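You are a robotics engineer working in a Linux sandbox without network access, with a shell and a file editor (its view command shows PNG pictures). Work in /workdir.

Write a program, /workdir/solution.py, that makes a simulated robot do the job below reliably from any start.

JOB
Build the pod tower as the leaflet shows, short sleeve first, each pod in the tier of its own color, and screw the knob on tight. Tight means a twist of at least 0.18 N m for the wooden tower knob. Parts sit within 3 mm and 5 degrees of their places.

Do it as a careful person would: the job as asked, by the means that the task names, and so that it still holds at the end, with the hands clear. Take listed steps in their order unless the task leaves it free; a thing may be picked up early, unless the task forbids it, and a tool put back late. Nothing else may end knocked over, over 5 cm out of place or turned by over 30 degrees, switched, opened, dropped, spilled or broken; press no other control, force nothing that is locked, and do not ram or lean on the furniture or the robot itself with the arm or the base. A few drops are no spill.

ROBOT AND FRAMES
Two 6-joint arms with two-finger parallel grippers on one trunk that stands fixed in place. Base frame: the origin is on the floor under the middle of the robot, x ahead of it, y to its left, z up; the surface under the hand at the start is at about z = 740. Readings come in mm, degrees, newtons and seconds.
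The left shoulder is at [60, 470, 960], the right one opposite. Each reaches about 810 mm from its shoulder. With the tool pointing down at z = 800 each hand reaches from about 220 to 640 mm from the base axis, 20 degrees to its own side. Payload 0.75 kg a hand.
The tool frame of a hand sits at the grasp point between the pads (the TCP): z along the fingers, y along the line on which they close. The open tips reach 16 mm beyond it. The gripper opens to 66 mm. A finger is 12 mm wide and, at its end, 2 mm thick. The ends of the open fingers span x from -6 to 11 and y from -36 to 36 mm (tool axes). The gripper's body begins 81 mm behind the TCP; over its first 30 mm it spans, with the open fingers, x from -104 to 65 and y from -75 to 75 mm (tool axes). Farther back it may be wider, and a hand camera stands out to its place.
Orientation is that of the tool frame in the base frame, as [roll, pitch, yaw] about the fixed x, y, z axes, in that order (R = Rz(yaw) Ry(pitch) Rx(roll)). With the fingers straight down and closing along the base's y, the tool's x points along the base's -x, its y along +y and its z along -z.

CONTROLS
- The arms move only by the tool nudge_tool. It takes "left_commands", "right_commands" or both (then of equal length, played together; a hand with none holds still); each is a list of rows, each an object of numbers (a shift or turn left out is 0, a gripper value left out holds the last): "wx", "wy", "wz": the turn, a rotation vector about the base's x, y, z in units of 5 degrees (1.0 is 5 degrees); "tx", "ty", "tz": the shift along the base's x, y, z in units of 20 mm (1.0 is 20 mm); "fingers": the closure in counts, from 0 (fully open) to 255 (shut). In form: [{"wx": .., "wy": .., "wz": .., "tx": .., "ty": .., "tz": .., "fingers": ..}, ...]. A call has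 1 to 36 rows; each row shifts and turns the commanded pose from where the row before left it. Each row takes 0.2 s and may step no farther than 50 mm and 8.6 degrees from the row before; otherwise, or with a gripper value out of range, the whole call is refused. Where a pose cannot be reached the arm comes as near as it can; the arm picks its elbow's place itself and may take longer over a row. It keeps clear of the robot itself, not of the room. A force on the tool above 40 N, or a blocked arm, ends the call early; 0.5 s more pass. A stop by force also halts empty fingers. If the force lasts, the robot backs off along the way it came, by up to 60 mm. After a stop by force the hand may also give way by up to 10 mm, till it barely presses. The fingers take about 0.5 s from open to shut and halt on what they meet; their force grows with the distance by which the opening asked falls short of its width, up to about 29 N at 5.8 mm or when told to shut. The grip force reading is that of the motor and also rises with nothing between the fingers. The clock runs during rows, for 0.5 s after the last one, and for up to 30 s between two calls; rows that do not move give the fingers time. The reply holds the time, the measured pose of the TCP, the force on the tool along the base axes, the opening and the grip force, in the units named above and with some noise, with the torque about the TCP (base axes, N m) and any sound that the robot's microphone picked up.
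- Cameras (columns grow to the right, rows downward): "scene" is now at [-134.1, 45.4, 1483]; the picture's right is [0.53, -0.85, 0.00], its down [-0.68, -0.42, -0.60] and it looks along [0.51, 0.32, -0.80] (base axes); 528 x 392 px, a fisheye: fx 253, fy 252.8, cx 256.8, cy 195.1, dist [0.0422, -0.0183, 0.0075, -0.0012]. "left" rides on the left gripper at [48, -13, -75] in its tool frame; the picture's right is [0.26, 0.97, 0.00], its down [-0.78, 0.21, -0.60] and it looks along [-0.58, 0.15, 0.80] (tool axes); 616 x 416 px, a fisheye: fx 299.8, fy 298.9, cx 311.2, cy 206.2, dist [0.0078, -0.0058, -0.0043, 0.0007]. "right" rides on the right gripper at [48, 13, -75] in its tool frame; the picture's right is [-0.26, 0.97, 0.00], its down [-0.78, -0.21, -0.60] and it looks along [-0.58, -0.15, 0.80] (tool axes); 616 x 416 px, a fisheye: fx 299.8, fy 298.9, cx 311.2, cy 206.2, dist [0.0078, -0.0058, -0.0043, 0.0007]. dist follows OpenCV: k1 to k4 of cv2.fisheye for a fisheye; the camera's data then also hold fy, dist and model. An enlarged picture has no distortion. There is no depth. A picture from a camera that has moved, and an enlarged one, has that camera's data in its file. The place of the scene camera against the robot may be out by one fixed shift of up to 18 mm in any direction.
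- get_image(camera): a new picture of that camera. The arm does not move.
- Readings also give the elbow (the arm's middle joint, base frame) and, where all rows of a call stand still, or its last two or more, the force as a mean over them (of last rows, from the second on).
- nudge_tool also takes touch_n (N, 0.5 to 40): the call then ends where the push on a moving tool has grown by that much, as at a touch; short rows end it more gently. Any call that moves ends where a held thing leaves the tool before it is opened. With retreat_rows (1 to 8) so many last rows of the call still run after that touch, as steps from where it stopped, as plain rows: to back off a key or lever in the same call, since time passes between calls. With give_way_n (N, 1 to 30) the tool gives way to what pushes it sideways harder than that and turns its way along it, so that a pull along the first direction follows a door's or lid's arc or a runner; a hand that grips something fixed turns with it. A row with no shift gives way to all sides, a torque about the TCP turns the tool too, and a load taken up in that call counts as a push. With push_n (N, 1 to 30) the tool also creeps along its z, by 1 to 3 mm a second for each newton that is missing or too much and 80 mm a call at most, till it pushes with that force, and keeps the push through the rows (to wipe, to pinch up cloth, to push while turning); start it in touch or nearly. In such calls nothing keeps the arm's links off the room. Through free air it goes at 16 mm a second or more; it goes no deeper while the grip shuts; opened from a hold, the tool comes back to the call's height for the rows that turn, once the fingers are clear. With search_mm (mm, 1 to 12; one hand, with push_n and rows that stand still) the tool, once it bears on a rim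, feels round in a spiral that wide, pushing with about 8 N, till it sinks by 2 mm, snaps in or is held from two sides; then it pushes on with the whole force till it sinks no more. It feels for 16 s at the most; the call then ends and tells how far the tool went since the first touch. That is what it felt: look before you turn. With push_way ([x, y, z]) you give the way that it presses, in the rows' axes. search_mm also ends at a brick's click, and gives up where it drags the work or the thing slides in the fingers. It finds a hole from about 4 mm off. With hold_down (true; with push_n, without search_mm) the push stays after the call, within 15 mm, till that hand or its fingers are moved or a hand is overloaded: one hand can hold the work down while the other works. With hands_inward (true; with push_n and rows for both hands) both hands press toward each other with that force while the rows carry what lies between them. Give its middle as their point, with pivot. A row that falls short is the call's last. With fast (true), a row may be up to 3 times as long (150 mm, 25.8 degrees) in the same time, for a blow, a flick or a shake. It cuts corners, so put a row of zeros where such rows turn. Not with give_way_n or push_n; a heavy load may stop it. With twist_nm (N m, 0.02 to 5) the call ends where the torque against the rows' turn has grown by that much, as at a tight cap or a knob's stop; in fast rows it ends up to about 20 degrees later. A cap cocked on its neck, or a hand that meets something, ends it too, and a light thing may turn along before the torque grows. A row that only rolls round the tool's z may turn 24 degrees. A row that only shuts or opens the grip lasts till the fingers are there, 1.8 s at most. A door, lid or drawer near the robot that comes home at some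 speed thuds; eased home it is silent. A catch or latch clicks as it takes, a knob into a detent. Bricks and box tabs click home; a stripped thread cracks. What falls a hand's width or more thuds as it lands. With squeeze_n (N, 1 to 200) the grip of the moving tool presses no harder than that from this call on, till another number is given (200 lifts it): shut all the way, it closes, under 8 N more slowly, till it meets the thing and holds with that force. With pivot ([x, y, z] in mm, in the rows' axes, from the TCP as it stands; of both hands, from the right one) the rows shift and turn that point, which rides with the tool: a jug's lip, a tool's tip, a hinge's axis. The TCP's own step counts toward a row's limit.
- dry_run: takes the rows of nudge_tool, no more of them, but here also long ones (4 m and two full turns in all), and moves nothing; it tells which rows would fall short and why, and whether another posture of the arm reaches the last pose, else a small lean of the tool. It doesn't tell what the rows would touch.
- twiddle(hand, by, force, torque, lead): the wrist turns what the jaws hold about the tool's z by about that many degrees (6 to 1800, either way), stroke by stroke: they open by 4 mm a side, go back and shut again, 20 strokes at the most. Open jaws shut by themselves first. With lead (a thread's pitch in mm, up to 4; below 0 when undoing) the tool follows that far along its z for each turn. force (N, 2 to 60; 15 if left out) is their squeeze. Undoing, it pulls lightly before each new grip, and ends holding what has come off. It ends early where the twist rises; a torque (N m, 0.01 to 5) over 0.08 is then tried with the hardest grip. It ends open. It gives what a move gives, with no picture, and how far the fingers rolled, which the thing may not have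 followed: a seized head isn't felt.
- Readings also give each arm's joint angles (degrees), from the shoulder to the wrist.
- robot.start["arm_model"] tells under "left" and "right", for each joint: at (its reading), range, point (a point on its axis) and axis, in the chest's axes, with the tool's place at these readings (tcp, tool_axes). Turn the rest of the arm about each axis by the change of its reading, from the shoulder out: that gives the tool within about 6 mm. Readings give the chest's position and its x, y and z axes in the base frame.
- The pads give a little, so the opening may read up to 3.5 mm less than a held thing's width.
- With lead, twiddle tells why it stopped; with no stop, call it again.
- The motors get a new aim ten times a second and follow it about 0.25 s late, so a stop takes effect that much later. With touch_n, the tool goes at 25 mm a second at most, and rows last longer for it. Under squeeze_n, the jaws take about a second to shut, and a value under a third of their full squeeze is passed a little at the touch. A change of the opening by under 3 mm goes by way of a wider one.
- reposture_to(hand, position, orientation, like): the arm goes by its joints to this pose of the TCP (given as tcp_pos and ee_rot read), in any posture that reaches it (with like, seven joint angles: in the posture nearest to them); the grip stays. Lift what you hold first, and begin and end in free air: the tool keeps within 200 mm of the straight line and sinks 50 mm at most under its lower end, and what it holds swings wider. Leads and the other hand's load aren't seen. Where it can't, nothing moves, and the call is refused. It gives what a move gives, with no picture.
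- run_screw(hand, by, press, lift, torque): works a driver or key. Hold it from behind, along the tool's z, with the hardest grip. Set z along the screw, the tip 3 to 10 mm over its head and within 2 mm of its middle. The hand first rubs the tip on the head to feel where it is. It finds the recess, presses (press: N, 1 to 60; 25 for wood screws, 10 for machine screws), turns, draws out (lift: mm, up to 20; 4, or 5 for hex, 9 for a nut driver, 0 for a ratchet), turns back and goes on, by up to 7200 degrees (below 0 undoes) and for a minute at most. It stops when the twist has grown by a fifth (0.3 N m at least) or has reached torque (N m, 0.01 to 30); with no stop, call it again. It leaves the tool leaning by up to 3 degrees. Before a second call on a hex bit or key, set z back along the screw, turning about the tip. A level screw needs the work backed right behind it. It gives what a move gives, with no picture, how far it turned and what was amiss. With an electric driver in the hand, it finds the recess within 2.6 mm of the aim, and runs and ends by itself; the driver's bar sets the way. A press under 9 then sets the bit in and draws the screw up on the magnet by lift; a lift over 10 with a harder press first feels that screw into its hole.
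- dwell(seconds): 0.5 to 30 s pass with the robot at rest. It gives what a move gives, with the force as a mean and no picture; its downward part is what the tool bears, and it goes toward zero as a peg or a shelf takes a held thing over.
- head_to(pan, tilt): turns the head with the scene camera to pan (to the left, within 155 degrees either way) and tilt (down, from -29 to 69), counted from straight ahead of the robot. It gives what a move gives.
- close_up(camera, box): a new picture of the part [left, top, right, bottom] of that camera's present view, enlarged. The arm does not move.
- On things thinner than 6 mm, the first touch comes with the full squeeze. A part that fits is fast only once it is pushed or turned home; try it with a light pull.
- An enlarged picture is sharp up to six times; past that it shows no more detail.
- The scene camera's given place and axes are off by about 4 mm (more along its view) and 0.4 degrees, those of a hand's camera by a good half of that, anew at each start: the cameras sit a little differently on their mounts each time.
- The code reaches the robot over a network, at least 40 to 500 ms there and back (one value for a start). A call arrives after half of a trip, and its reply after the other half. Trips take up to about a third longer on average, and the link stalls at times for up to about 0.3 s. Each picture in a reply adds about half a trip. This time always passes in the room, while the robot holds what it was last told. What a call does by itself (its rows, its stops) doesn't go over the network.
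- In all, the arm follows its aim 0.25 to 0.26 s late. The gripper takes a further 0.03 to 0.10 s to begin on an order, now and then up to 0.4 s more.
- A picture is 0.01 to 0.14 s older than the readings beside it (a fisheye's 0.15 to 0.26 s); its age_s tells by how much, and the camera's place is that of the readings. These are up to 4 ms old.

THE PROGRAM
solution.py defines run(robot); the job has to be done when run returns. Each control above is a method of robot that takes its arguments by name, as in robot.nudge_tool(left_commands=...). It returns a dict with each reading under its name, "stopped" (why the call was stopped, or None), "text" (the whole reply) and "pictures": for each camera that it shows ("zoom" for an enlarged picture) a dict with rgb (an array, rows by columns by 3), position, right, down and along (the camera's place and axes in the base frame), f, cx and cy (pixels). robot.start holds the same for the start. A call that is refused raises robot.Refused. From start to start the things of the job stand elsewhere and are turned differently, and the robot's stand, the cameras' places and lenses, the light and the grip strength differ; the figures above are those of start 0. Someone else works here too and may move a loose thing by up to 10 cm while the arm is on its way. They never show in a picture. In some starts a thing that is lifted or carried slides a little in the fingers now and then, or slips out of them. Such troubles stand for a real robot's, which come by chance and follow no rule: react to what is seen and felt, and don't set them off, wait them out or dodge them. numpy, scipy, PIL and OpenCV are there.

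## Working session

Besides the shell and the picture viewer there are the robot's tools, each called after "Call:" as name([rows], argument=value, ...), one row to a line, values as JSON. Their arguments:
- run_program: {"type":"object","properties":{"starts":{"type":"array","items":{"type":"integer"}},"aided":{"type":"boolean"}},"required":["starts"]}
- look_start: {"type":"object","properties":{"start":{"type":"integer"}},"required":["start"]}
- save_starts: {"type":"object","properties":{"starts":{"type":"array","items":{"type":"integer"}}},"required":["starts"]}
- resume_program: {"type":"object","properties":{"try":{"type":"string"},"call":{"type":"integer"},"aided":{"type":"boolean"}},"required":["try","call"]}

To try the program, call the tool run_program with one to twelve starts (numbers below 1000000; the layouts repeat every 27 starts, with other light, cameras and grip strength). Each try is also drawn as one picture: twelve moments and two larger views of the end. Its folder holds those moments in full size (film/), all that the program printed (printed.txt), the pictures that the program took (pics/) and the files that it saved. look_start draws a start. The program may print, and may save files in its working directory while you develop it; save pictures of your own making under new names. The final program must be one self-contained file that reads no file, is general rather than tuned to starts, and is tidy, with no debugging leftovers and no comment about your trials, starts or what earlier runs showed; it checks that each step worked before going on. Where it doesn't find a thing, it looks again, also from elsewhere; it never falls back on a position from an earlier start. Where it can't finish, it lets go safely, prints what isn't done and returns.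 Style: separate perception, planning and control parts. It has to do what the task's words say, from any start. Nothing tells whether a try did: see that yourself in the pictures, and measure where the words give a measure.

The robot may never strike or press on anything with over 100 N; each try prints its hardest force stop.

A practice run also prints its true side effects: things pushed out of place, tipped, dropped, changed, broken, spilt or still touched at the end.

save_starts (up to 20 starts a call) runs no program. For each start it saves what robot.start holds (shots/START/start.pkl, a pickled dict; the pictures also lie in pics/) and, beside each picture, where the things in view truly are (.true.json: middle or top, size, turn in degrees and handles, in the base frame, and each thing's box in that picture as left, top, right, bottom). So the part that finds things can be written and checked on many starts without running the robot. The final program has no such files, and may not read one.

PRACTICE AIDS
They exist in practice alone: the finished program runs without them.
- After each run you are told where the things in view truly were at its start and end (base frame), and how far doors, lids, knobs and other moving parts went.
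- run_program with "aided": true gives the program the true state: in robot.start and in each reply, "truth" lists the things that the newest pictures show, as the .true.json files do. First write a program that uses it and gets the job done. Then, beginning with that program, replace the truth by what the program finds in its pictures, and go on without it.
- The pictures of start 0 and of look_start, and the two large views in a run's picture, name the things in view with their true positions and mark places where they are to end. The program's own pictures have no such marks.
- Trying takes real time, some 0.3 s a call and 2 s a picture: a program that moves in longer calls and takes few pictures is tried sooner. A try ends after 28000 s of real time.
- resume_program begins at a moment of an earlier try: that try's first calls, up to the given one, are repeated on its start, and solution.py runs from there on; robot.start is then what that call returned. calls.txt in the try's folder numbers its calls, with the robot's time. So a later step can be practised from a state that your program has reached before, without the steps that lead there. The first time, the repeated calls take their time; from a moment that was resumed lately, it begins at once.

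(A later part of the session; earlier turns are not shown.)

```bash
cd /workdir; ls; ls dev dev/src; cat dev/src/00_head.py dev/src/10_geometry.py
```

```text
dev
lst.py
m1.png
m2.png
m3.png
mont.py
pics
runs
shots
solution.py
start0
tile.py
dev:
an1.py
an2.py
an3.py
an4.py
base.py
e1.py
e2.py
e3.py
e4.py
src
x1.py

dev/src:
00_head.py
10_geometry.py
60_arm.py
"""Builds the pod tower: short sleeve, red tier, red pods, long sleeve, green tier,
green pods, ferrule and knob, on the post of the foot.

Lengths are in mm and angles in degrees, in the robot's base frame, unless noted.
"""
import copy
import itertools

import cv2
import numpy as np
from scipy.optimize import least_squares, linear_sum_assignment
from scipy.spatial.transform import Rotation


# ======================================================================================
# Geometry: poses, cameras and the arms' kinematics
# ======================================================================================

HANDS = ("left", "right")
SIDE = {"left": 1.0, "right": -1.0}
SHOULDER = {hand: np.array([60.0, 470.0 * SIDE[hand], 960.0]) for hand in HANDS}
UPPER_ARM = np.array([59.6, 0.0, 300.0])
FOREARM = 300.0
WRIST_TO_TCP = 199.7
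FLANGE_TO_TOOL = np.array([[0.0, 0, 1], [0, 1, 0], [-1, 0, 0]])
TOOL_DOWN = np.diag([-1.0, 1, -1])
TABLE = 740.0
UP = np.array([0.0, 0, 1])


def rx(degrees):
    c, s = np.cos(np.radians(degrees)), np.sin(np.radians(degrees))
    return np.array([[1, 0, 0], [0, c, -s], [0, s, c]])


def ry(degrees):
    c, s = np.cos(np.radians(degrees)), np.sin(np.radians(degrees))
    return np.array([[c, 0, s], [0, 1, 0], [-s, 0, c]])


def rz(degrees):
    c, s = np.cos(np.radians(degrees)), np.sin(np.radians(degrees))
    return np.array([[c, -s, 0], [s, c, 0], [0, 0, 1]])


def turn(vector):
    """The rotation matrix of a rotation vector in degrees."""
    return cv2.Rodrigues(np.radians(np.asarray(vector, float)))[0]


def turn_of(matrix):
    """The rotation vector, in degrees, of a rotation matrix."""
    return Rotation.from_matrix(matrix).as_rotvec(degrees=True)


def norm(v):
    return np.linalg.norm(v, axis=-1)


def unit(v):
    return v / (norm(v)[..., None] + 1e-12)


def heading(v):
    return np.degrees(np.arctan2(v[1], v[0]))


def angle_between(a, b):
    return np.degrees(np.arccos(np.clip(unit(a) @ unit(b), -1, 1)))


def wrap(angle, period=360.0):
    return (angle + period / 2) % period - period / 2


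def ring(radius, z=0.0, count=32):
    a = np.linspace(0, 2 * np.pi, count, endpoint=False)
    return np.stack([radius * np.cos(a), radius * np.sin(a), np.full(count, float(z))], 1)


class Pose:
    """A rigid placement: position p and axes R (as columns)."""

    def __init__(self, p=(0, 0, 0), R=None):
        self.p = np.array(p, float)
        self.R = np.eye(3) if R is None else np.array(R, float)

    def __matmul__(self, other):
        return Pose(self.p + self.R @ other.p, self.R @ other.R)

    def inv(self):
        return Pose(-self.R.T @ self.p, self.R.T)

    def to_world(self, points):
        return np.asarray(points, float) @ self.R.T + self.p

    def to_local(self, points):
        return (np.asarray(points, float) - self.p) @ self.R

    def shifted(self, by):
        return Pose(self.p + by, self.R)

    def toward(self, other, share):
        return Pose(self.p + share * (other.p - self.p),
                    turn(share * turn_of(other.R @ self.R.T)) @ self.R)

    @property
    def yaw(self):
        return heading(self.R[:, 0])

    @property
    def lean(self):
        return angle_between(self.R[:, 2], UP)


def tool_axes(azimuth, tilt, roll=0.0):
    """Fingers down, then leaning their tips by tilt toward the azimuth."""
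    return rz(azimuth) @ ry(-tilt) @ TOOL_DOWN @ rz(roll)


class Camera:
    """A picture with its lens and the pose from which it was taken."""

    def __init__(self, picture):
        axes = np.array([picture["right"], picture["down"], picture["along"]], float).T
        u, _, v = np.linalg.svd(axes)
        self.told = self.pose = Pose(picture["position"], u @ v)
        self.focal = np.array([picture["f"], picture.get("fy", picture["f"])], float)
        self.centre = np.array([picture["cx"], picture["cy"]], float)
        self.dist = picture.get("dist")
        self.rgb = picture["rgb"]
        self.size = np.array(self.rgb.shape[1::-1])

    def at(self, pose):
        moved = copy.copy(self)
        moved.pose = pose
        return moved

    def _spread(self, angle):
        return 1 + sum(k * angle ** (2 * i + 2) for i, k in enumerate(self.dist))

    def pixel_of(self, local):
        if self.dist is None:
            flat = local[..., :2] / np.maximum(local[..., 2:], 1e-3)
        else:
            r = norm(local[..., :2]) + 1e-9
            angle = np.arctan2(r, local[..., 2])
            flat = local[..., :2] * (angle * self._spread(angle) / r)[..., None]
        return flat * self.focal + self.centre

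    def project(self, points):
        return self.pixel_of(self.pose.to_local(points))

    def ray(self, pixels):
        flat = (np.asarray(pixels, float) - self.centre) / self.focal
        if self.dist is not None:
            r = norm(flat) + 1e-9
            angle = r
            for _ in range(6):
                angle = r / self._spread(angle)
            local = np.concatenate([flat * (np.sin(angle) / r)[..., None], np.cos(angle)[..., None]], -1)
        else:
            local = unit(np.concatenate([flat, np.ones_like(flat[..., :1])], -1))
        return local @ self.pose.R.T

    def on_level(self, pixels, z):
        ray = self.ray(pixels)
        return self.pose.p + ray * ((z - self.pose.p[2]) / ray[..., 2])[..., None]

    def shows(self, pixels, margin=0):
        return np.all((pixels >= margin) & (pixels <= self.size - 1 - margin), axis=-1)


def arm_points(hand, q):
    """Elbow, wrist and tool pose of the nominal arm at six joint angles."""
    s = -SIDE[hand]
    R = rz(s * q[0]) @ ry(q[1])
    elbow = SHOULDER[hand] + R @ UPPER_ARM
    R = R @ ry(q[2] - 90)
    wrist = elbow + FOREARM * R[:, 0]
    R = R @ rx(s * q[3]) @ ry(q[4]) @ rx(s * q[5])
    return elbow, wrist, Pose(wrist + WRIST_TO_TCP * R[:, 0], R @ FLANGE_TO_TOOL)


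def forward(hand, q):
    return arm_points(hand, q)[2]


def inverse(hand, tool):
    """Joint angles of the nominal arm, elbow up and wrist bent down; None out of reach."""
    s = -SIDE[hand]
    wrist = tool.p - WRIST_TO_TCP * tool.R[:, 2] - SHOULDER[hand]
    out, span, upper = np.hypot(wrist[0], wrist[1]), norm(wrist), norm(UPPER_ARM)
    if not 100 < span < upper + FOREARM:
        return None
    slope = np.arctan2(out, wrist[2])
    first = slope - np.arccos((span ** 2 + upper ** 2 - FOREARM ** 2) / (2 * span * upper))
    second = slope + np.arccos((span ** 2 + FOREARM ** 2 - upper ** 2) / (2 * span * FOREARM))
    shoulder = np.degrees(first - np.arctan2(UPPER_ARM[0], UPPER_ARM[2]))
    azimuth, second = heading(wrist), np.degrees(second)
    m = (rz(azimuth) @ ry(second - 90)).T @ tool.R @ FLANGE_TO_TOOL.T
    bend = np.degrees([np.arctan2(m[1, 0], -m[2, 0]), np.arccos(np.clip(m[0, 0], -1, 1)),
                       np.arctan2(m[0, 1], m[0, 2])])
    return np.array([s * azimuth, shoulder, second - shoulder, s * bend[0], bend[1], s * bend[2]])


HAND_CAMERA = {
    "left": Pose([48.0, -12.46, -75.45], turn(np.degrees([-0.5444, -0.4187, 1.2652]))),
    "right": Pose([48.0, 12.46, -75.45], turn(np.degrees([-0.4482, -0.5833, 1.7599]))),
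}


class ArmModel:
    """Where a hand and its camera truly are, given the joint readings."""

    # Spread of the joints' zeros, the base's shift and lean, the camera's shift and turn.
    SPREAD = np.array([2, 1, 1, 4, 3, 4] + [5, 5, 4] + [0.4, 0.4] + [3, 3, 3] + [0.3, 0.3, 0.3])

    def __init__(self, hand, errors=None):
        errors = np.zeros(len(self.SPREAD)) if errors is None else np.asarray(errors, float)
        self.hand = hand
        self.zeros = errors[:6]
        lean = turn([errors[9], errors[10], 0])
        self.base = Pose(SHOULDER[hand] + errors[6:9] - lean @ SHOULDER[hand], lean)
        mount = HAND_CAMERA[hand]
        self.mount = Pose(mount.p + errors[11:14], turn(errors[14:17]) @ mount.R)

    def tool(self, q):
        return self.base @ forward(self.hand, q + self.zeros)

    def joints(self, tool):
        q = inverse(self.hand, self.base.inv() @ tool)
        return None if q is None else q - self.zeros

    def joints_of(self, camera):
        """The joint readings at which a picture of the hand's camera was taken."""
        return inverse(self.hand, camera.told @ HAND_CAMERA[self.hand].inv())

    def locate(self, camera):
        return camera.at(self.tool(self.joints_of(camera)) @ self.mount)
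```

```bash
cd /workdir; cat dev/src/60_arm.py dev/x1.py; cat dev/base.py; cat lst.py tile.py mont.py
```

```text
# ======================================================================================
# Control: moving the soft arms
# ======================================================================================

JOINT_PLAY = np.array([0.16, 0.62, 0.42, 0.16, 0.15, 0.24])  # lag of a moving joint behind its aim
FULL_OPENING = 66.0


class Arm:
    """Drives one arm along joint paths, making up for the lag that friction causes."""

    def __init__(self, robot, hand):
        self.robot, self.hand = robot, hand
        self.model = ArmModel(hand)
        self.slack = np.zeros(6)
        self.note(robot.start)

    def note(self, reply):
        self.reply = reply
        axes = Rotation.from_euler("xyz", reply[self.hand + "_ee_rot"], degrees=True).as_matrix()
        told = np.delete(reply[self.hand + "_joint angles"], 2)
        solved = inverse(self.hand, Pose(reply[self.hand + "_tcp_pos"], axes))
        self.q = solved if solved is not None and abs(solved - told).max() < 1 else told
        self.opening = reply[self.hand + "_grip_width"]

    @property
    def tool(self):
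        return self.model.tool(self.q)

    def sag(self, q):
        """How far the joints' aims lie above the readings under the arm's own weight."""
        elbow, wrist, tool = arm_points(self.hand, q)
        out = rz(-SIDE[self.hand] * q[0])[:, 0]
        lever = lambda point, joint: (point - joint) @ out / 1000
        hand = wrist + 0.4 * (tool.p - wrist)
        return np.array([0, -2.6 * lever(wrist, SHOULDER[self.hand]), -1.5 * lever(hand, elbow),
                         0, -6.0 * lever(hand, wrist), 0])

    def rows_along(self, path, rest):
        """Rows that take the readings through the path, and the change of aim that they make."""
        first = self.q + self.sag(self.q) + self.slack
        before, slack, pose, rows = self.q, self.slack, forward(self.hand, first), []
        for q in path:
            slack = np.where(abs(q - before) > 0.02, JOINT_PLAY * np.sign(q - before), slack)
            aim = q + self.sag(q) + slack
            ahead = forward(self.hand, aim)
            shift, spin = ahead.p - pose.p, turn_of(ahead.R @ pose.R.T)
            parts = int(max(norm(shift) / 48, norm(spin) / 8.2)) + 1
            row = dict(zip(("tx", "ty", "tz", "wx", "wy", "wz"),
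                           (np.r_[shift / 20, spin / 5] / parts).tolist()))
            rows += [dict(row) for _ in range(parts)]
            before, pose = np.where(abs(q - before) > 0.02, q, before), ahead
        return rows + [{"tx": 0.0} for _ in range(rest)], aim

    def follow(self, path, rest=0, loaded=False, **options):
        """Runs along a joint path; tells whether it got through without a stop."""
        rows, aim = self.rows_along(path, rest)
        for start in range(0, len(rows), 36):
            reply = self.robot.nudge_tool(**{self.hand + "_commands": rows[start:start + 36]}, **options)
            self.note(reply)
            if reply["stopped"] or any("out of reach" in key for key in reply):
                self.slack = np.zeros(6)
                return False
        self.slack = aim - self.q - self.sag(self.q)
        if not loaded:
            self.slack = np.clip(self.slack, -JOINT_PLAY, JOINT_PLAY)
        return True

    def swing(self, q, speed=200.0):
        """Goes to the joint angles along a straight line in joint space."""
        poses = [forward(self.hand, self.q + s * (q - self.q)) for s in np.linspace(0, 1, 7)]
        length = sum(norm(b.p - a.p) for a, b in zip(poses, poses[1:]))
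        seconds = max(length / speed, abs(q - self.q).max() / (0.18 * speed))
        return self.follow([self.q + s * (q - self.q) for s in eased(seconds)])

    def line(self, goal, speed=80.0, **options):
        """Takes the tool along a straight line to a true pose."""
        start = self.tool
        seconds = max(norm(goal.p - start.p) / speed, norm(turn_of(goal.R @ start.R.T)) / (0.25 * speed))
        path = [self.model.joints(start.toward(goal, s)) for s in eased(seconds)]
        return all(q is not None for q in path) and self.follow(path, **options)

    def miss(self, goal, point=(0, 0, 0)):
        """Distance of a point of the tool from its place at the goal, and the turn that is left."""
        tool = self.tool
        return norm(goal.to_world(point) - tool.to_world(point)), norm(turn_of(goal.R @ tool.R.T))

    def settle(self, goal, tolerance=0.6, point=(0, 0, 0), tries=8):
        """Corrects the pose in small steps until the readings put the tool at the goal."""
        q = self.model.joints(goal)
        for _ in range(tries if q is not None else 0):
            distance, angle = self.miss(goal, point)
            if distance < tolerance and angle < max(0.4, 0.5 * tolerance):
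                return True
            step = q - self.q
            step[abs(step) < 0.04] = 0
            self.follow([self.q + step], rest=1)
        return False

    def fingers(self, opening, rows=1, **options):
        count = float(np.clip(255 * (1 - opening / FULL_OPENING), 0, 255))
        self.note(self.robot.nudge_tool(**{self.hand + "_commands": [{"fingers": count}] * rows}, **options))


def eased(seconds):
    """Shares of the way at the end of each row, for a soft start and stop."""
    count = max(1, int(np.ceil(seconds / 0.2)))
    if count < 3:
        return np.arange(1, count + 1) / count
    steps = np.r_[0.3, 0.7, np.ones(count - 1), 0.7, 0.3, 0.1]
    return np.cumsum(steps) / steps.sum()

import pickle
np.set_printoptions(precision=2,suppress=True,linewidth=200)
CAL={'left':[0.99,-0.43,0.36,-3,0.89,-0.39, 5.07,-2.98,-0.35,0.18,0.23,1.05,0.36,-2.98,-0.17,-0.16,0],
     'right':[-0.4,-0.19,-0.16,1.44,0.99,-3.73,2.44,-0.6,-0.33,-0.01,0.38,-2.84,0.24,4.33,0.07,0.08,-0.06]}
def run(robot):
    A={h:Arm(robot,h) for h in HANDS}
    for h in HANDS: A[h].model=ArmModel(h,CAL[h])
    A['right'].swing(A['right'].model.joints(Pose([300,-520,1060],TOOL_DOWN)))
    a=A['left']; rng=np.random.default_rng(0)
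    for k in range(8):
        p=np.array([rng.uniform(330,430),rng.uniform(100,300),rng.uniform(930,960)])
        g=Pose(p,tool_axes(heading(p-SHOULDER['left'])+rng.uniform(-30,30),rng.uniform(0,20)))
        a.swing(a.model.joints(g)); print('swing',a.tool.p-g.p,a.q-a.model.joints(g),a.slack)
        for i in range(6):
            if a.settle(g,0.4,tries=1): break
            print('   ',a.tool.p-g.p,a.q-a.model.joints(g),a.slack)
        for i in range(5):
            g=g.shifted([0,0,-(6 if i<2 else 15)]); a.line(g,25); print('  down',a.tool.p-g.p,a.q-a.model.joints(g),a.slack,a.reply['left_ft_force'])
import numpy as np, cv2, pickle
from scipy.spatial.transform import Rotation as Rot
from scipy.optimize import least_squares

def rx(a): return Rot.from_euler('x',a,degrees=True).as_matrix()
def ry(a): return Rot.from_euler('y',a,degrees=True).as_matrix()
def rz(a): return Rot.from_euler('z',a,degrees=True).as_matrix()
def rv(v): return Rot.from_rotvec(v).as_matrix()
def lg(R): return Rot.from_matrix(R).as_rotvec()
def pose(r,h):
    return np.array(r[h+'_tcp_pos'],float), Rot.from_euler('xyz',r[h+'_ee_rot'],degrees=True).as_matrix()
DOWN=np.diag([-1.,1,-1])
SH={'left':np.array([60,470,960.]),'right':np.array([60,-470,960.])}
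def toolR(az,tilt,roll=0):
    "tool leaning outward by tilt toward azimuth az"
    return rz(az)@ry(-tilt)@DOWN@rz(roll)
def azim(h,p): return np.degrees(np.arctan2(p[1]-SH[h][1],p[0]-SH[h][0]))
class Cam:
    def __init__(s,p):
        s.p=np.array(p['position'],float)
        R=np.array([p['right'],p['down'],p['along']],float).T
        u,_,v=np.linalg.svd(R); s.R=u@v
        s.f=p['f']; s.fy=p.get('fy',p['f']); s.cx=p['cx']; s.cy=p['cy']; s.k=p.get('dist')
        s.rgb=p.get('rgb')
    def projc(s,c):
        c=np.asarray(c,float)
        if s.k is None: 
            return np.stack([s.f*c[...,0]/c[...,2]+s.cx,s.fy*c[...,1]/c[...,2]+s.cy],-1)
        r=np.hypot(c[...,0],c[...,1])+1e-12; t=np.arctan2(r,c[...,2]); k=s.k
        d=t*(1+k[0]*t**2+k[1]*t**4+k[2]*t**6+k[3]*t**8)/r
        return np.stack([s.f*c[...,0]*d+s.cx,s.fy*c[...,1]*d+s.cy],-1)
    def proj(s,P): return s.projc((np.asarray(P,float)-s.p)@s.R)
    def rayc(s,uv):
        uv=np.asarray(uv,float); x=(uv[...,0]-s.cx)/s.f; y=(uv[...,1]-s.cy)/s.fy
        if s.k is None:
            v=np.stack([x,y,np.ones_like(x)],-1); return v/np.linalg.norm(v,axis=-1,keepdims=True)
        d=np.hypot(x,y)+1e-12; t=d.copy(); k=s.k
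        for _ in range(8): t=d/(1+k[0]*t**2+k[1]*t**4+k[2]*t**6+k[3]*t**8)
        return np.stack([x/d*np.sin(t),y/d*np.sin(t),np.cos(t)],-1)
    def ray(s,uv): return s.rayc(uv)@s.R.T
    def onz(s,uv,z):
        d=s.ray(uv); return s.p+d*((z-s.p[2])/d[...,2])[...,None]
class Dev:
    def __init__(s,robot):
        s.robot=robot; s.r=robot.start; s.cmd={h:pose(s.r,h) for h in SH}; s.log=[]; s.fing={h:0 for h in SH}
    def rec(s,name,r,**kw):
        s.log.append((name,kw,{k:v for k,v in r.items() if k!='text'},{h:(s.cmd[h][0].copy(),s.cmd[h][1].copy()) for h in SH}))
        if 'left_tcp_pos' in r: s.r=r
        return r
    def rows(s,h,p,R,step=25,astep=5):
        p0,R0=s.cmd[h]; d=np.array(p,float)-p0; w=np.degrees(lg(R@R0.T))
        n=max(1,int(np.ceil(max(np.linalg.norm(d)/step,np.linalg.norm(w)/astep))))
        return [dict(tx=d[0]/n/20,ty=d[1]/n/20,tz=d[2]/n/20,wx=w[0]/n/5,wy=w[1]/n/5,wz=w[2]/n/5) for _ in range(n)]
    def move(s,h,p,R=None,step=25,astep=5,still=0,**kw):
        if R is None: R=s.cmd[h][1]
        rows=s.rows(h,p,R,step,astep)+[dict(tx=0)]*still
        s.cmd[h]=(np.array(p,float),R)
        for i in range(0,len(rows),36):
            r=s.rec('move',s.robot.nudge_tool(**{h+'_commands':rows[i:i+36]},**kw),h=h)
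            if r['stopped']: print('STOP',r['stopped']); break
        return r
    def grip(s,h,c,n=1,**kw):
        return s.rec('grip',s.robot.nudge_tool(**{h+'_commands':[dict(fingers=c)]*n},**kw),h=h)
    def img(s,c,tag=''): return Cam(s.rec('img',s.robot.get_image(camera=c),cam=c,tag=tag)['pictures'][c])
    def zoom(s,c,box,tag=''): return Cam(s.rec('zoom',s.robot.close_up(camera=c,box=[int(round(b)) for b in box]),cam=c,tag=tag)['pictures']['zoom'])
    def save(s): pickle.dump((s.robot.start,s.log),open('log.pkl','wb'))
    def err(s,h):
        p,R=pose(s.r,h); return np.round(p-s.cmd[h][0],1),np.round(np.degrees(lg(R@s.cmd[h][1].T)),1)
CAMPOS={'left':np.array([48,-13,-75.]),'right':np.array([48,13,-75.])}
def look_pose(h,P,tilt,dist,roll=0,az=None):
    P=np.array(P,float)
    R=toolR(azim(h,P) if az is None else az,tilt,roll)
    u=-CAMPOS[h]/np.linalg.norm(CAMPOS[h])
    return P-R@u*dist,R
def thing(r,name,i=0):
    return [t for t in r['truth'] if t['name']==name][i]
def fk(h,q):
    "q: six angles in degrees"
    s=-1 if h=='left' else 1
    R=rz(s*q[0])@ry(q[1]); e=SH[h]+R@[59.6,0,300]
    R=R@ry(q[2]-90); w=e+R@[300,0,0]
    R=R@rx(-q[3] if h=='left' else q[3])@ry(q[4])@rx(-q[5] if h=='left' else q[5])
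    return w+R@[199.7,0,0], R@np.array([[0,0,1],[0,1,0],[-1,0,0.]])
def q6(r,h): 
    q=r[h+'_joint angles']; return np.array([q[0],q[1],q[3],q[4],q[5],q[6]])
def ikn(h,p,R,q0):
    f=lambda q:(lambda a,b:np.r_[a-p,200*lg(b@R.T)])(*fk(h,q))
    return least_squares(f,q0).x
TT=np.array([[0,0,1],[0,1,0],[-1,0,0.]])
def ik(h,p,R):
    s=-1 if h=='left' else 1
    w=np.array(p,float)-199.7*R[:,2]-SH[h]; az=np.degrees(np.arctan2(w[1],w[0])); r=np.hypot(w[0],w[1]); D=np.hypot(r,w[2])
    L1=np.hypot(59.6,300); L2=300
    if D>L1+L2-1: return None
    a1=np.degrees(np.arctan2(r,w[2])-np.arccos((D*D+L1*L1-L2*L2)/(2*D*L1)))
    a2=np.degrees(np.arctan2(r,w[2])+np.arccos((D*D+L2*L2-L1*L1)/(2*D*L2)))
    q2=a1-np.degrees(np.arctan2(59.6,300)); q3=a2-q2
    M=(rz(az)@ry(a2-90)).T@R@TT.T
    a,b,c=Rot.from_matrix(M).as_euler('XYX',degrees=True)
    return np.array([s*az,q2,q3,s*a,b,s*c])
def jmove(d,h,q,still=0,**kw):
    q0=ik(h,*d.cmd[h]); n=1
    while True:
        ps=[d.cmd[h]]+[fk(h,q0+(q-q0)*k/n) for k in range(1,n+1)]
        st=[(b[0]-a[0],np.degrees(lg(b[1]@a[1].T))) for a,b in zip(ps,ps[1:])]
        if max(np.linalg.norm(a) for a,b in st)<35 and max(np.linalg.norm(b) for a,b in st)<7 and abs(q-q0).max()/n<8: break
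        n+=1
    rows=[dict(tx=a[0]/20,ty=a[1]/20,tz=a[2]/20,wx=w[0]/5,wy=w[1]/5,wz=w[2]/5) for a,w in st]+[dict(tx=0)]*still
    d.cmd[h]=ps[-1]
    for i in range(0,len(rows),36):
        r=d.rec('move',d.robot.nudge_tool(**{h+'_commands':rows[i:i+36]},**kw),h=h)
        if r['stopped'] or any('reach' in k for k in r): print('STOP',r['stopped'],[k for k in r if 'reach' in k]); break
    return r
import json,pickle,glob,sys
for s in map(int,sys.argv[1:]):
    d=pickle.load(open(f'shots/{s}/start.pkl','rb'))
    th={}
    for c in ['scene','left','right']:
        for t in json.load(open(f'shots/{s}/pics/000_{c}.true.json'))['things']:
            th[(t['name'],tuple(t['centre']))]=t
    print('==',s,d['left_tcp_pos'],d['right_tcp_pos'],d['head pan, tilt'],d['pictures']['scene']['position'], d['arm_model']['left']['point'][1], d['chest position'])
    for k in sorted(th):
        t=th[k]; print('   ',t['name'],t['centre'],t['size'],t['yaw'],t['tilt'],t['foot_top_z'], {a:b for a,b in t.items() if a not in ('name','centre','size','yaw','tilt','foot_top_z','box')} or '')
import sys,cv2,numpy as np,os
out=sys.argv[1]; n=int(sys.argv[2]); W=int(sys.argv[3]); fs=sys.argv[4:]
ims=[]
for f in fs:
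    im=cv2.imread(f); s=W/im.shape[1]; im=cv2.resize(im,None,fx=s,fy=s,interpolation=cv2.INTER_AREA if s<1 else cv2.INTER_CUBIC)[:, :W]
    cv2.putText(im,os.path.basename(f)[:-4],(4,14),0,0.5,(0,255,255),1); ims.append(im)
H=max(i.shape[0] for i in ims)
ims=[cv2.copyMakeBorder(i,0,H-i.shape[0],0,W-i.shape[1],0) for i in ims]
while len(ims)%n: ims.append(ims[0]*0)
cv2.imwrite(out,np.vstack([np.hstack(ims[i:i+n]) for i in range(0,len(ims),n)]))
import pickle,sys,numpy as np,cv2
cam=sys.argv[1]; out=sys.argv[2]; ss=list(map(int,sys.argv[3:]))
ims=[]
for s in ss:
    d=pickle.load(open(f'shots/{s}/start.pkl','rb'))
    im=d['pictures'][cam]['rgb'].copy()
    cv2.putText(im,str(s),(5,20),0,0.7,(255,255,0),2)
    ims.append(im)
while len(ims)%3: ims.append(ims[0]*0)
cv2.imwrite(out,np.vstack([np.hstack(ims[i:i+3]) for i in range(0,len(ims),3)])[...,::-1])
```

View /workdir/start0/pics/000_scene.png

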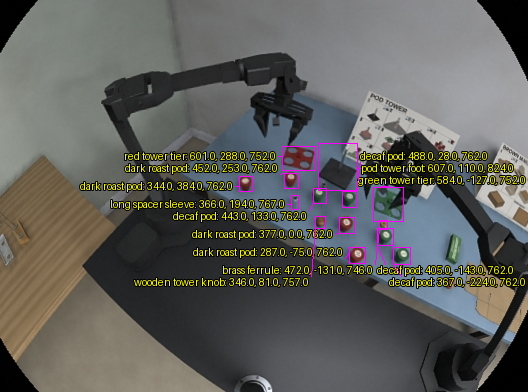

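```bash
cd /workdir; python3 lst.py 22 0 1 2; ls runs runs/006_start22/pics; cat dev/an1.py; cat dev/an2.py
```

```text
== 22 [396.7, 315.6, 1083.6] [348.8, -49.0, 958.4] [19.6, 43.7] [-116.4   32.3 1497.6] [60.0, 470.0, 0.0] [0.0, 0.1, 959.9]
    brass ferrule [357.0, 75.0, 746.0] [28.0, 28.0, 12.0] 13.0 0 [740.0, 752.0] 
    dark roast pod [296.0, 25.0, 762.0] [46.0, 46.0, 44.0] 87.0 0 [740.0, 784.0] 
    dark roast pod [370.0, 460.0, 762.0] [46.0, 46.0, 44.0] -122.0 0 [740.0, 784.0] 
    dark roast pod [410.0, -199.0, 762.0] [46.0, 46.0, 44.0] 163.0 0 [740.0, 784.0] 
    dark roast pod [423.0, 340.0, 762.0] [46.0, 46.0, 44.0] 176.0 0 [740.0, 784.0] 
    decaf pod [295.0, 153.0, 762.0] [46.0, 46.0, 44.0] -168.0 0 [740.0, 784.0] 
    decaf pod [311.0, -143.0, 762.0] [46.0, 46.0, 44.0] -65.0 0 [740.0, 784.0] 
    decaf pod [357.0, 239.0, 762.0] [46.0, 46.0, 44.0] -116.0 0 [740.0, 784.0] 
    decaf pod [439.0, -107.0, 762.0] [46.0, 46.0, 44.0] 122.0 0 [740.0, 784.0] 
    green tower tier [569.0, -173.0, 752.0] [122.0, 122.0, 24.0] -167.0 0 [740.0, 764.0] 
    leaflet [768.0, 4.0, 873.0] [420.0, 193.0, 265.0] -86.0 0 [740.0, 1005.0] 
    long spacer sleeve [390.0, 130.0, 767.0] [21.0, 21.0, 54.0] 108.0 0 [740.0, 794.0] 
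    pod tower foot [549.0, 51.0, 824.0] [125.0, 125.0, 169.0] 78.0 0 [740.0, 909.0] 
    red tower tier [549.0, 231.0, 752.0] [122.0, 122.0, 24.0] -90.0 0 [740.0, 764.0] 
    short spacer sleeve [288.0, 333.0, 754.0] [21.0, 21.0, 28.0] 109.0 0 [740.0, 768.0] 
    wooden tower knob [433.0, 24.0, 757.0] [34.0, 34.0, 34.0] -70.0 0 [740.0, 774.0] 
== 0 [325.7, 261.9, 1061.5] [348.6, -46.2, 983.6] [32.0, 52.8] [-134.1   45.4 1483. ] [60.0, 470.0, 0.0] [-0.2, 0.1, 959.9]
    brass ferrule [472.0, -131.0, 746.0] [28.0, 28.0, 12.0] 154.0 0 [740.0, 752.0] 
    dark roast pod [287.0, -75.0, 762.0] [46.0, 46.0, 44.0] -83.0 0 [740.0, 784.0] 
    dark roast pod [344.0, 384.0, 762.0] [46.0, 46.0, 44.0] 106.0 0 [740.0, 784.0] 
    dark roast pod [377.0, 0.0, 762.0] [46.0, 46.0, 44.0] -93.0 0 [740.0, 784.0] 
    dark roast pod [452.0, 253.0, 762.0] [46.0, 46.0, 44.0] 78.0 0 [740.0, 784.0] 
    decaf pod [367.0, -224.0, 762.0] [46.0, 46.0, 44.0] -61.0 0 [740.0, 784.0] 
    decaf pod [405.0, -143.0, 762.0] [46.0, 46.0, 44.0] -106.0 0 [740.0, 784.0] 
    decaf pod [443.0, 133.0, 762.0] [46.0, 46.0, 44.0] -41.0 0 [740.0, 784.0] 
    decaf pod [488.0, 28.0, 762.0] [46.0, 46.0, 44.0] 83.0 0 [740.0, 784.0] 
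    green tower tier [584.0, -127.0, 752.0] [122.0, 122.0, 24.0] 7.0 0 [740.0, 764.0] 
    long spacer sleeve [366.0, 194.0, 767.0] [21.0, 21.0, 54.0] 67.0 0 [740.0, 794.0] 
    pod tower foot [607.0, 110.0, 824.0] [125.0, 125.0, 169.0] -94.0 0 [740.0, 909.0] 
    red tower tier [601.0, 288.0, 752.0] [122.0, 122.0, 24.0] -167.0 0 [740.0, 764.0] 
    wooden tower knob [346.0, 81.0, 757.0] [34.0, 34.0, 34.0] -101.0 0 [740.0, 774.0] 
== 1 [278.5, 76.0, 1046.0] [390.1, -274.3, 995.5] [4.1, 38.4] [-106.1    7.3 1506.8] [60.0, 470.0, 0.0] [0.1, 0.1, 960.1]
    brass ferrule [600.0, -170.0, 746.0] [28.0, 28.0, 12.0] 127.0 0 [740.0, 752.0] 
    dark roast pod [379.0, -487.0, 762.0] [46.0, 46.0, 44.0] -125.0 0 [740.0, 784.0] 
    dark roast pod [392.0, 187.0, 762.0] [46.0, 46.0, 44.0] -59.0 0 [740.0, 784.0] 
    dark roast pod [492.0, 215.0, 762.0] [46.0, 46.0, 44.0] -119.0 0 [740.0, 784.0] 
    dark roast pod [493.0, -553.0, 762.0] [46.0, 46.0, 44.0] -13.0 0 [740.0, 784.0] 
    decaf pod [352.0, -4.0, 762.0] [46.0, 46.0, 44.0] -35.0 0 [740.0, 784.0] 
    decaf pod [376.0, -369.0, 762.0] [46.0, 46.0, 44.0] -98.0 0 [740.0, 784.0] 
    decaf pod [553.0, 106.0, 762.0] [46.0, 46.0, 44.0] -103.0 0 [740.0, 784.0] 
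    decaf pod [665.0, -290.0, 762.0] [46.0, 46.0, 44.0] 142.0 0 [740.0, 784.0] 
    green tower tier [577.0, -414.0, 752.0] [122.0, 122.0, 24.0] 4.0 0 [740.0, 764.0] 
    long spacer sleeve [351.0, -258.0, 767.0] [21.0, 21.0, 54.0] -143.0 0 [740.0, 794.0] 
    pod tower foot [494.0, -200.0, 824.0] [125.0, 125.0, 169.0] 83.0 0 [740.0, 909.0] 
    red tower tier [581.0, -30.0, 752.0] [122.0, 122.0, 24.0] 108.0 0 [740.0, 764.0] 
    short spacer sleeve [442.0, -30.0, 754.0] [21.0, 21.0, 28.0] -104.0 0 [740.0, 768.0] 
    whole shallot [372.0, -651.0, 755.0] [54.0, 34.0, 31.0] -20.0 0 [740.0, 771.0] 
    wooden tower knob [303.0, -147.0, 757.0] [34.0, 34.0, 34.0] 117.0 0 [740.0, 774.0] 
== 2 [315.5, 158.9, 1030.4] [317.4, -153.2, 1018.0] [4.1, 38.8] [-106.5    7.2 1506.1] [60.0, 470.0, 0.0] [0.1, 0.2, 960.0]
    brass ferrule [393.0, -111.0, 746.0] [28.0, 28.0, 12.0] 57.0 0 [740.0, 752.0] 
    dark roast pod [316.0, -254.0, 762.0] [46.0, 46.0, 44.0] 172.0 0 [740.0, 784.0] 
    dark roast pod [367.0, 366.0, 762.0] [46.0, 46.0, 44.0] -7.0 0 [740.0, 784.0] 
    dark roast pod [467.0, 274.0, 762.0] [46.0, 46.0, 44.0] -34.0 0 [740.0, 784.0] 
    dark roast pod [514.0, -409.0, 762.0] [46.0, 46.0, 44.0] -95.0 0 [740.0, 784.0] 
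    decaf pod [310.0, 53.0, 762.0] [46.0, 46.0, 44.0] 155.0 0 [740.0, 784.0] 
    decaf pod [427.0, -373.0, 762.0] [46.0, 46.0, 44.0] -152.0 0 [740.0, 784.0] 
    decaf pod [550.0, -275.0, 762.0] [46.0, 46.0, 44.0] 170.0 0 [740.0, 784.0] 
    decaf pod [625.0, 18.0, 762.0] [46.0, 46.0, 44.0] -45.0 0 [740.0, 784.0] 
    green tower tier [667.0, -253.0, 752.0] [122.0, 122.0, 24.0] 0.0 0 [740.0, 764.0] 
    long spacer sleeve [406.0, 218.0, 767.0] [21.0, 21.0, 54.0] -104.0 0 [740.0, 794.0] 
    pod tower foot [458.0, 22.0, 824.0] [125.0, 125.0, 169.0] -146.0 0 [740.0, 909.0] 
    red tower tier [584.0, 225.0, 752.0] [122.0, 122.0, 24.0] 5.0 0 [740.0, 764.0] 
    short spacer sleeve [496.0, -113.0, 754.0] [21.0, 21.0, 28.0] -164.0 0 [740.0, 768.0] 
    whole shallot [372.0, -501.0, 755.0] [54.0, 34.0, 31.0] -20.0 0 [740.0, 771.0] 
    wooden tower knob [596.0, -92.0, 757.0] [34.0, 34.0, 34.0] -157.0 0 [740.0, 774.0] 
runs:
002_start1
004_start22
005_start22
006_start22
007_start22
007_start49
008_start22
009_start22

runs/006_start22/pics:
000_left.json
000_left.png
000_right.json
000_right.png
000_scene.json
000_scene.png
006_left.json
006_left.png
007_zoom.json
007_zoom.png
012_left.json
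012_left.png
013_zoom.json
013_zoom.png
018_left.json
018_left.png
019_zoom.json
019_zoom.png
024_left.json
024_left.png
025_zoom.json
025_zoom.png
030_left.json
030_left.png
031_zoom.json
031_zoom.png
036_left.json
036_left.png
037_zoom.json
037_zoom.png
038_zoom.json
038_zoom.png
043_left.json
043_left.png
044_zoom.json
044_zoom.png
049_left.json
049_left.png
050_zoom.json
050_zoom.png
import sys; sys.path.insert(0,'/workdir/dev')
from base import *
np.set_printoptions(precision=2,suppress=True,linewidth=200)
def labels(rgb):
    im=cv2.GaussianBlur(rgb.astype(np.float32),(0,0),0.6)
    R,G,B=im[...,0],im[...,1],im[...,2]; S=R+G+B+10
    out=[]
    for name,m in (('dark roast pod',(R-G)/S>0.12),('decaf pod',(G-np.maximum(R,B))/S>0.035)):
        m=m.astype(np.uint8)
        cs,hi=cv2.findContours(m,cv2.RETR_CCOMP,cv2.CHAIN_APPROX_NONE)
        if hi is None: continue
        for c,hh in zip(cs,hi[0]):
            if hh[3]<0 or len(c)<14: continue
            mk=np.zeros(m.shape,np.uint8); cv2.drawContours(mk,[cv2.convexHull(c)],0,1,-1)
            col=np.percentile(im[mk>0],80,axis=0)
            ring=(cv2.dilate(mk,np.ones((5,5)))>0)&(mk==0); rc=np.median(im[ring],axis=0)
            if col[2]>col[0]*1.08 or col.min()<rc.min()*1.6: continue
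            ch=im.min(2); thr=(col.min()+rc.min())/2
            w=np.clip((ch-thr)/(col.min()-rc.min())*2+0.5,0,1)*(cv2.dilate(mk,np.ones((3,3)))>0)
            w[cv2.erode(mk,np.ones((5,5)))>0]=1
            ys,xs=np.nonzero(w); ww=w[ys,xs]
            out.append((name,np.array([xs@ww,ys@ww])/ww.sum(),ww.sum()))
    return out
def pnp(cam,pods):
    L=labels(cam.rgb); P=np.array([p[1] for p in pods]); 
    def pr(x,P): return cam.projc((P-cam.p-x[:3])@(rv(x[3:])@cam.R))
    uv=pr(np.zeros(6),P); best=None
    for l in L:
        for i,p in enumerate(pods):
            if p[0]!=l[0] or np.linalg.norm(uv[i]-l[1])>50: continue
            w=np.cross(cam.ray(l[1]),cam.ray(uv[i])); x=np.r_[0,0,0,w]; u2=pr(x,P)
            m=[(j,k[1]) for j,q in enumerate(pods) for k in L if k[0]==q[0] and np.linalg.norm(u2[j]-k[1])<25]
            if best is None or len(m)>len(best[0]): best=(m,x)
    if best is None or len(best[0])<2: return None
    m,x=best; idx=[a for a,b in m]; U=np.array([b for a,b in m])
    r=least_squares(lambda x:np.r_[(pr(x,P[idx])-U).ravel(),x[:3]*0.005],x)
    return r.x,idx,U,np.sqrt((r.fun[:-3]**2).mean())
def load(run):
    s,l=pickle.load(open(f'/workdir/runs/{run}/log.pkl','rb'))
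    pods=sorted({(t['name'],(t['centre'][0],t['centre'][1],784.)) for n,kw,r,c in l for t in r.get('truth',[]) if t['name'].endswith(' pod')})
    D=[]; qp={h:q6(s,h) for h in SH}
    for n,kw,r,c in l:
        if n=='move': last=r
        if n!='img': continue
        h=kw['cam']; cam=Cam(r['pictures'][h]); res=pnp(cam,pods)
        q=q6(last,h); dq=q-qp[h]; qp[h]=q
        D.append(dict(h=h,cam=cam,q=q,dq=dq,pose=pose(last,h),res=res,cmd=c[h]))
    return pods,D
if __name__=='__main__':
    pods,D=load(sys.argv[1])
    for d in D:
        if d['res'] is None or len(d['res'][1])<4: continue
        x,idx,U,e=d['res']; p,R=d['pose']; cam=d['cam']
        pt=cam.p+x[:3]+rv(x[3:])@(p-cam.p)
        print(d['h'],d['q'],len(idx),'%.2f'%e,'dTCP',pt-p,'rot',np.degrees(x[3:]),'tool',np.degrees(R.T@x[3:]))
from an1 import *
import sys
def frames(h,q):
    s=-1 if h=='left' else 1
    R=rz(s*q[0]); ax=[s*np.array([0,0,1.]),R[:,1]]; pt=[SH[h],SH[h]]
    R=R@ry(q[1]); e=SH[h]+R@[60,0,300]; ax.append(R[:,1]); pt.append(e)
    R=R@ry(q[2]-90); w=e+R@[300,0,0]; ax.append(s*R[:,0]); pt.append(w)
    R=R@rx(s*q[3]); ax.append(R[:,1]); pt.append(w)
    R=R@ry(q[4]); ax.append(s*R[:,0]); pt.append(w)
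    ax=np.array(ax); pt=np.array(pt); t=w+200*R[:,0]
    ms=[(0.8,(SH[h]+e)/2,1),(0.6,e+(w-e)*0.55,2),(0.25,w,3),(0.7,w+(t-w)*0.4,5)]
    tau=np.array([sum(m*9.81*np.cross((c-pt[j])/1000,[0,0,-1])@ax[j] for m,c,k in ms if k>=j) for j in range(6)])
    return ax,pt,tau
def fit(run,h,use,verbose=True):
    pods,D=load(run) if isinstance(run,str) else run
    D=[d for d in D if d['h']==h and d['res'] and len(d['res'][1])>=2 and d['res'][3]<0.5]
    P=np.array([p[1] for p in pods])
    for d in D: d['fr']=frames(h,d['q'])
    names=dict(off=6,comp=6,back=6,toolp=3,toolr=3,basep=3,baser=3,lm=16,wr=6)
    sig=dict(off=3,comp=1,back=0.5,toolp=20,toolr=3,basep=5,baser=1,lm=0.3,wr=3)
    sl={};n=0
    for k in use: sl[k]=slice(n,n+names[k]); n+=names[k]
    def get(x,k): return x[sl[k]] if k in sl else np.zeros(names[k])
    def true(x,d):
        ax,pt,tau=d['fr']; p,R=d['pose']; cam=d['cam']
        dq=np.radians(get(x,'off')+get(x,'comp')*tau+get(x,'back')*np.sign(d['dq']))
        A=np.eye(3); b=np.zeros(3)
        for j in range(6):
            Q=rv(ax[j]*dq[j]); b=b+A@(pt[j]-Q@pt[j]); A=A@Q
        Q=rv(R@np.radians(get(x,'toolr'))); b=b+A@(p-Q@p+R@get(x,'toolp')); A=A@Q
        Q=rv(ax.T@np.radians(get(x,'wr'))); b=b+A@(p-Q@p); A=A@Q
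        Q=rv(np.radians(get(x,'baser'))); A=Q@A; b=Q@(b-SH[h])+SH[h]+get(x,'basep')
        return A,b
    def res(x):
        PP=P+np.c_[get(x,'lm').reshape(8,2),np.zeros(8)]; o=[]
        for d in D:
            A,b=true(x,d); cam=d['cam']
            o.append((cam.projc((PP[d['res'][1]]-(A@cam.p+b))@(A@cam.R))-d['res'][2]).ravel()/0.2)
        return np.r_[np.concatenate(o),np.concatenate([x[sl[k]]/sig[k] for k in use])]
    r=least_squares(res,np.zeros(n),loss='soft_l1',f_scale=2)
    e=r.fun[:-n]*0.2
    print(h,use,len(D),'rms px %.3f med %.3f'%(np.sqrt((e**2).mean()),np.median(abs(e))))
    if verbose:
        for k in use:
            if k!='lm': print('    ',k,r.x[sl[k]])
    return r,D,true
if __name__=='__main__':
  for run in sys.argv[1:]:
    data=load(run)
    for h in SH:
        for use in (['off','lm'],['off','toolp','toolr','lm'],['off','comp','toolp','toolr','lm'],['off','comp','back','toolp','toolr','lm'],['off','comp','back','toolp','toolr','basep','baser','wr','lm']):
            fit(data,h,use)
```

```bash
cd /workdir; python3 tile.py m1.png 3 520 runs/006_start22/pics/*zoom.png; ls runs/005_start22/pics runs/004_start22/pics | head -60
```

```text
runs/004_start22/pics:
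000_left.json
000_left.png
000_right.json
000_right.png
000_scene.json
000_scene.png
003_scene.json
003_scene.png
004_zoom.json
004_zoom.png
005_zoom.json
005_zoom.png
006_zoom.json
006_zoom.png
007_zoom.json
007_zoom.png
008_zoom.json
008_zoom.png
009_zoom.json
009_zoom.png

runs/005_start22/pics:
000_left.json
000_left.png
000_right.json
000_right.png
000_scene.json
000_scene.png
```

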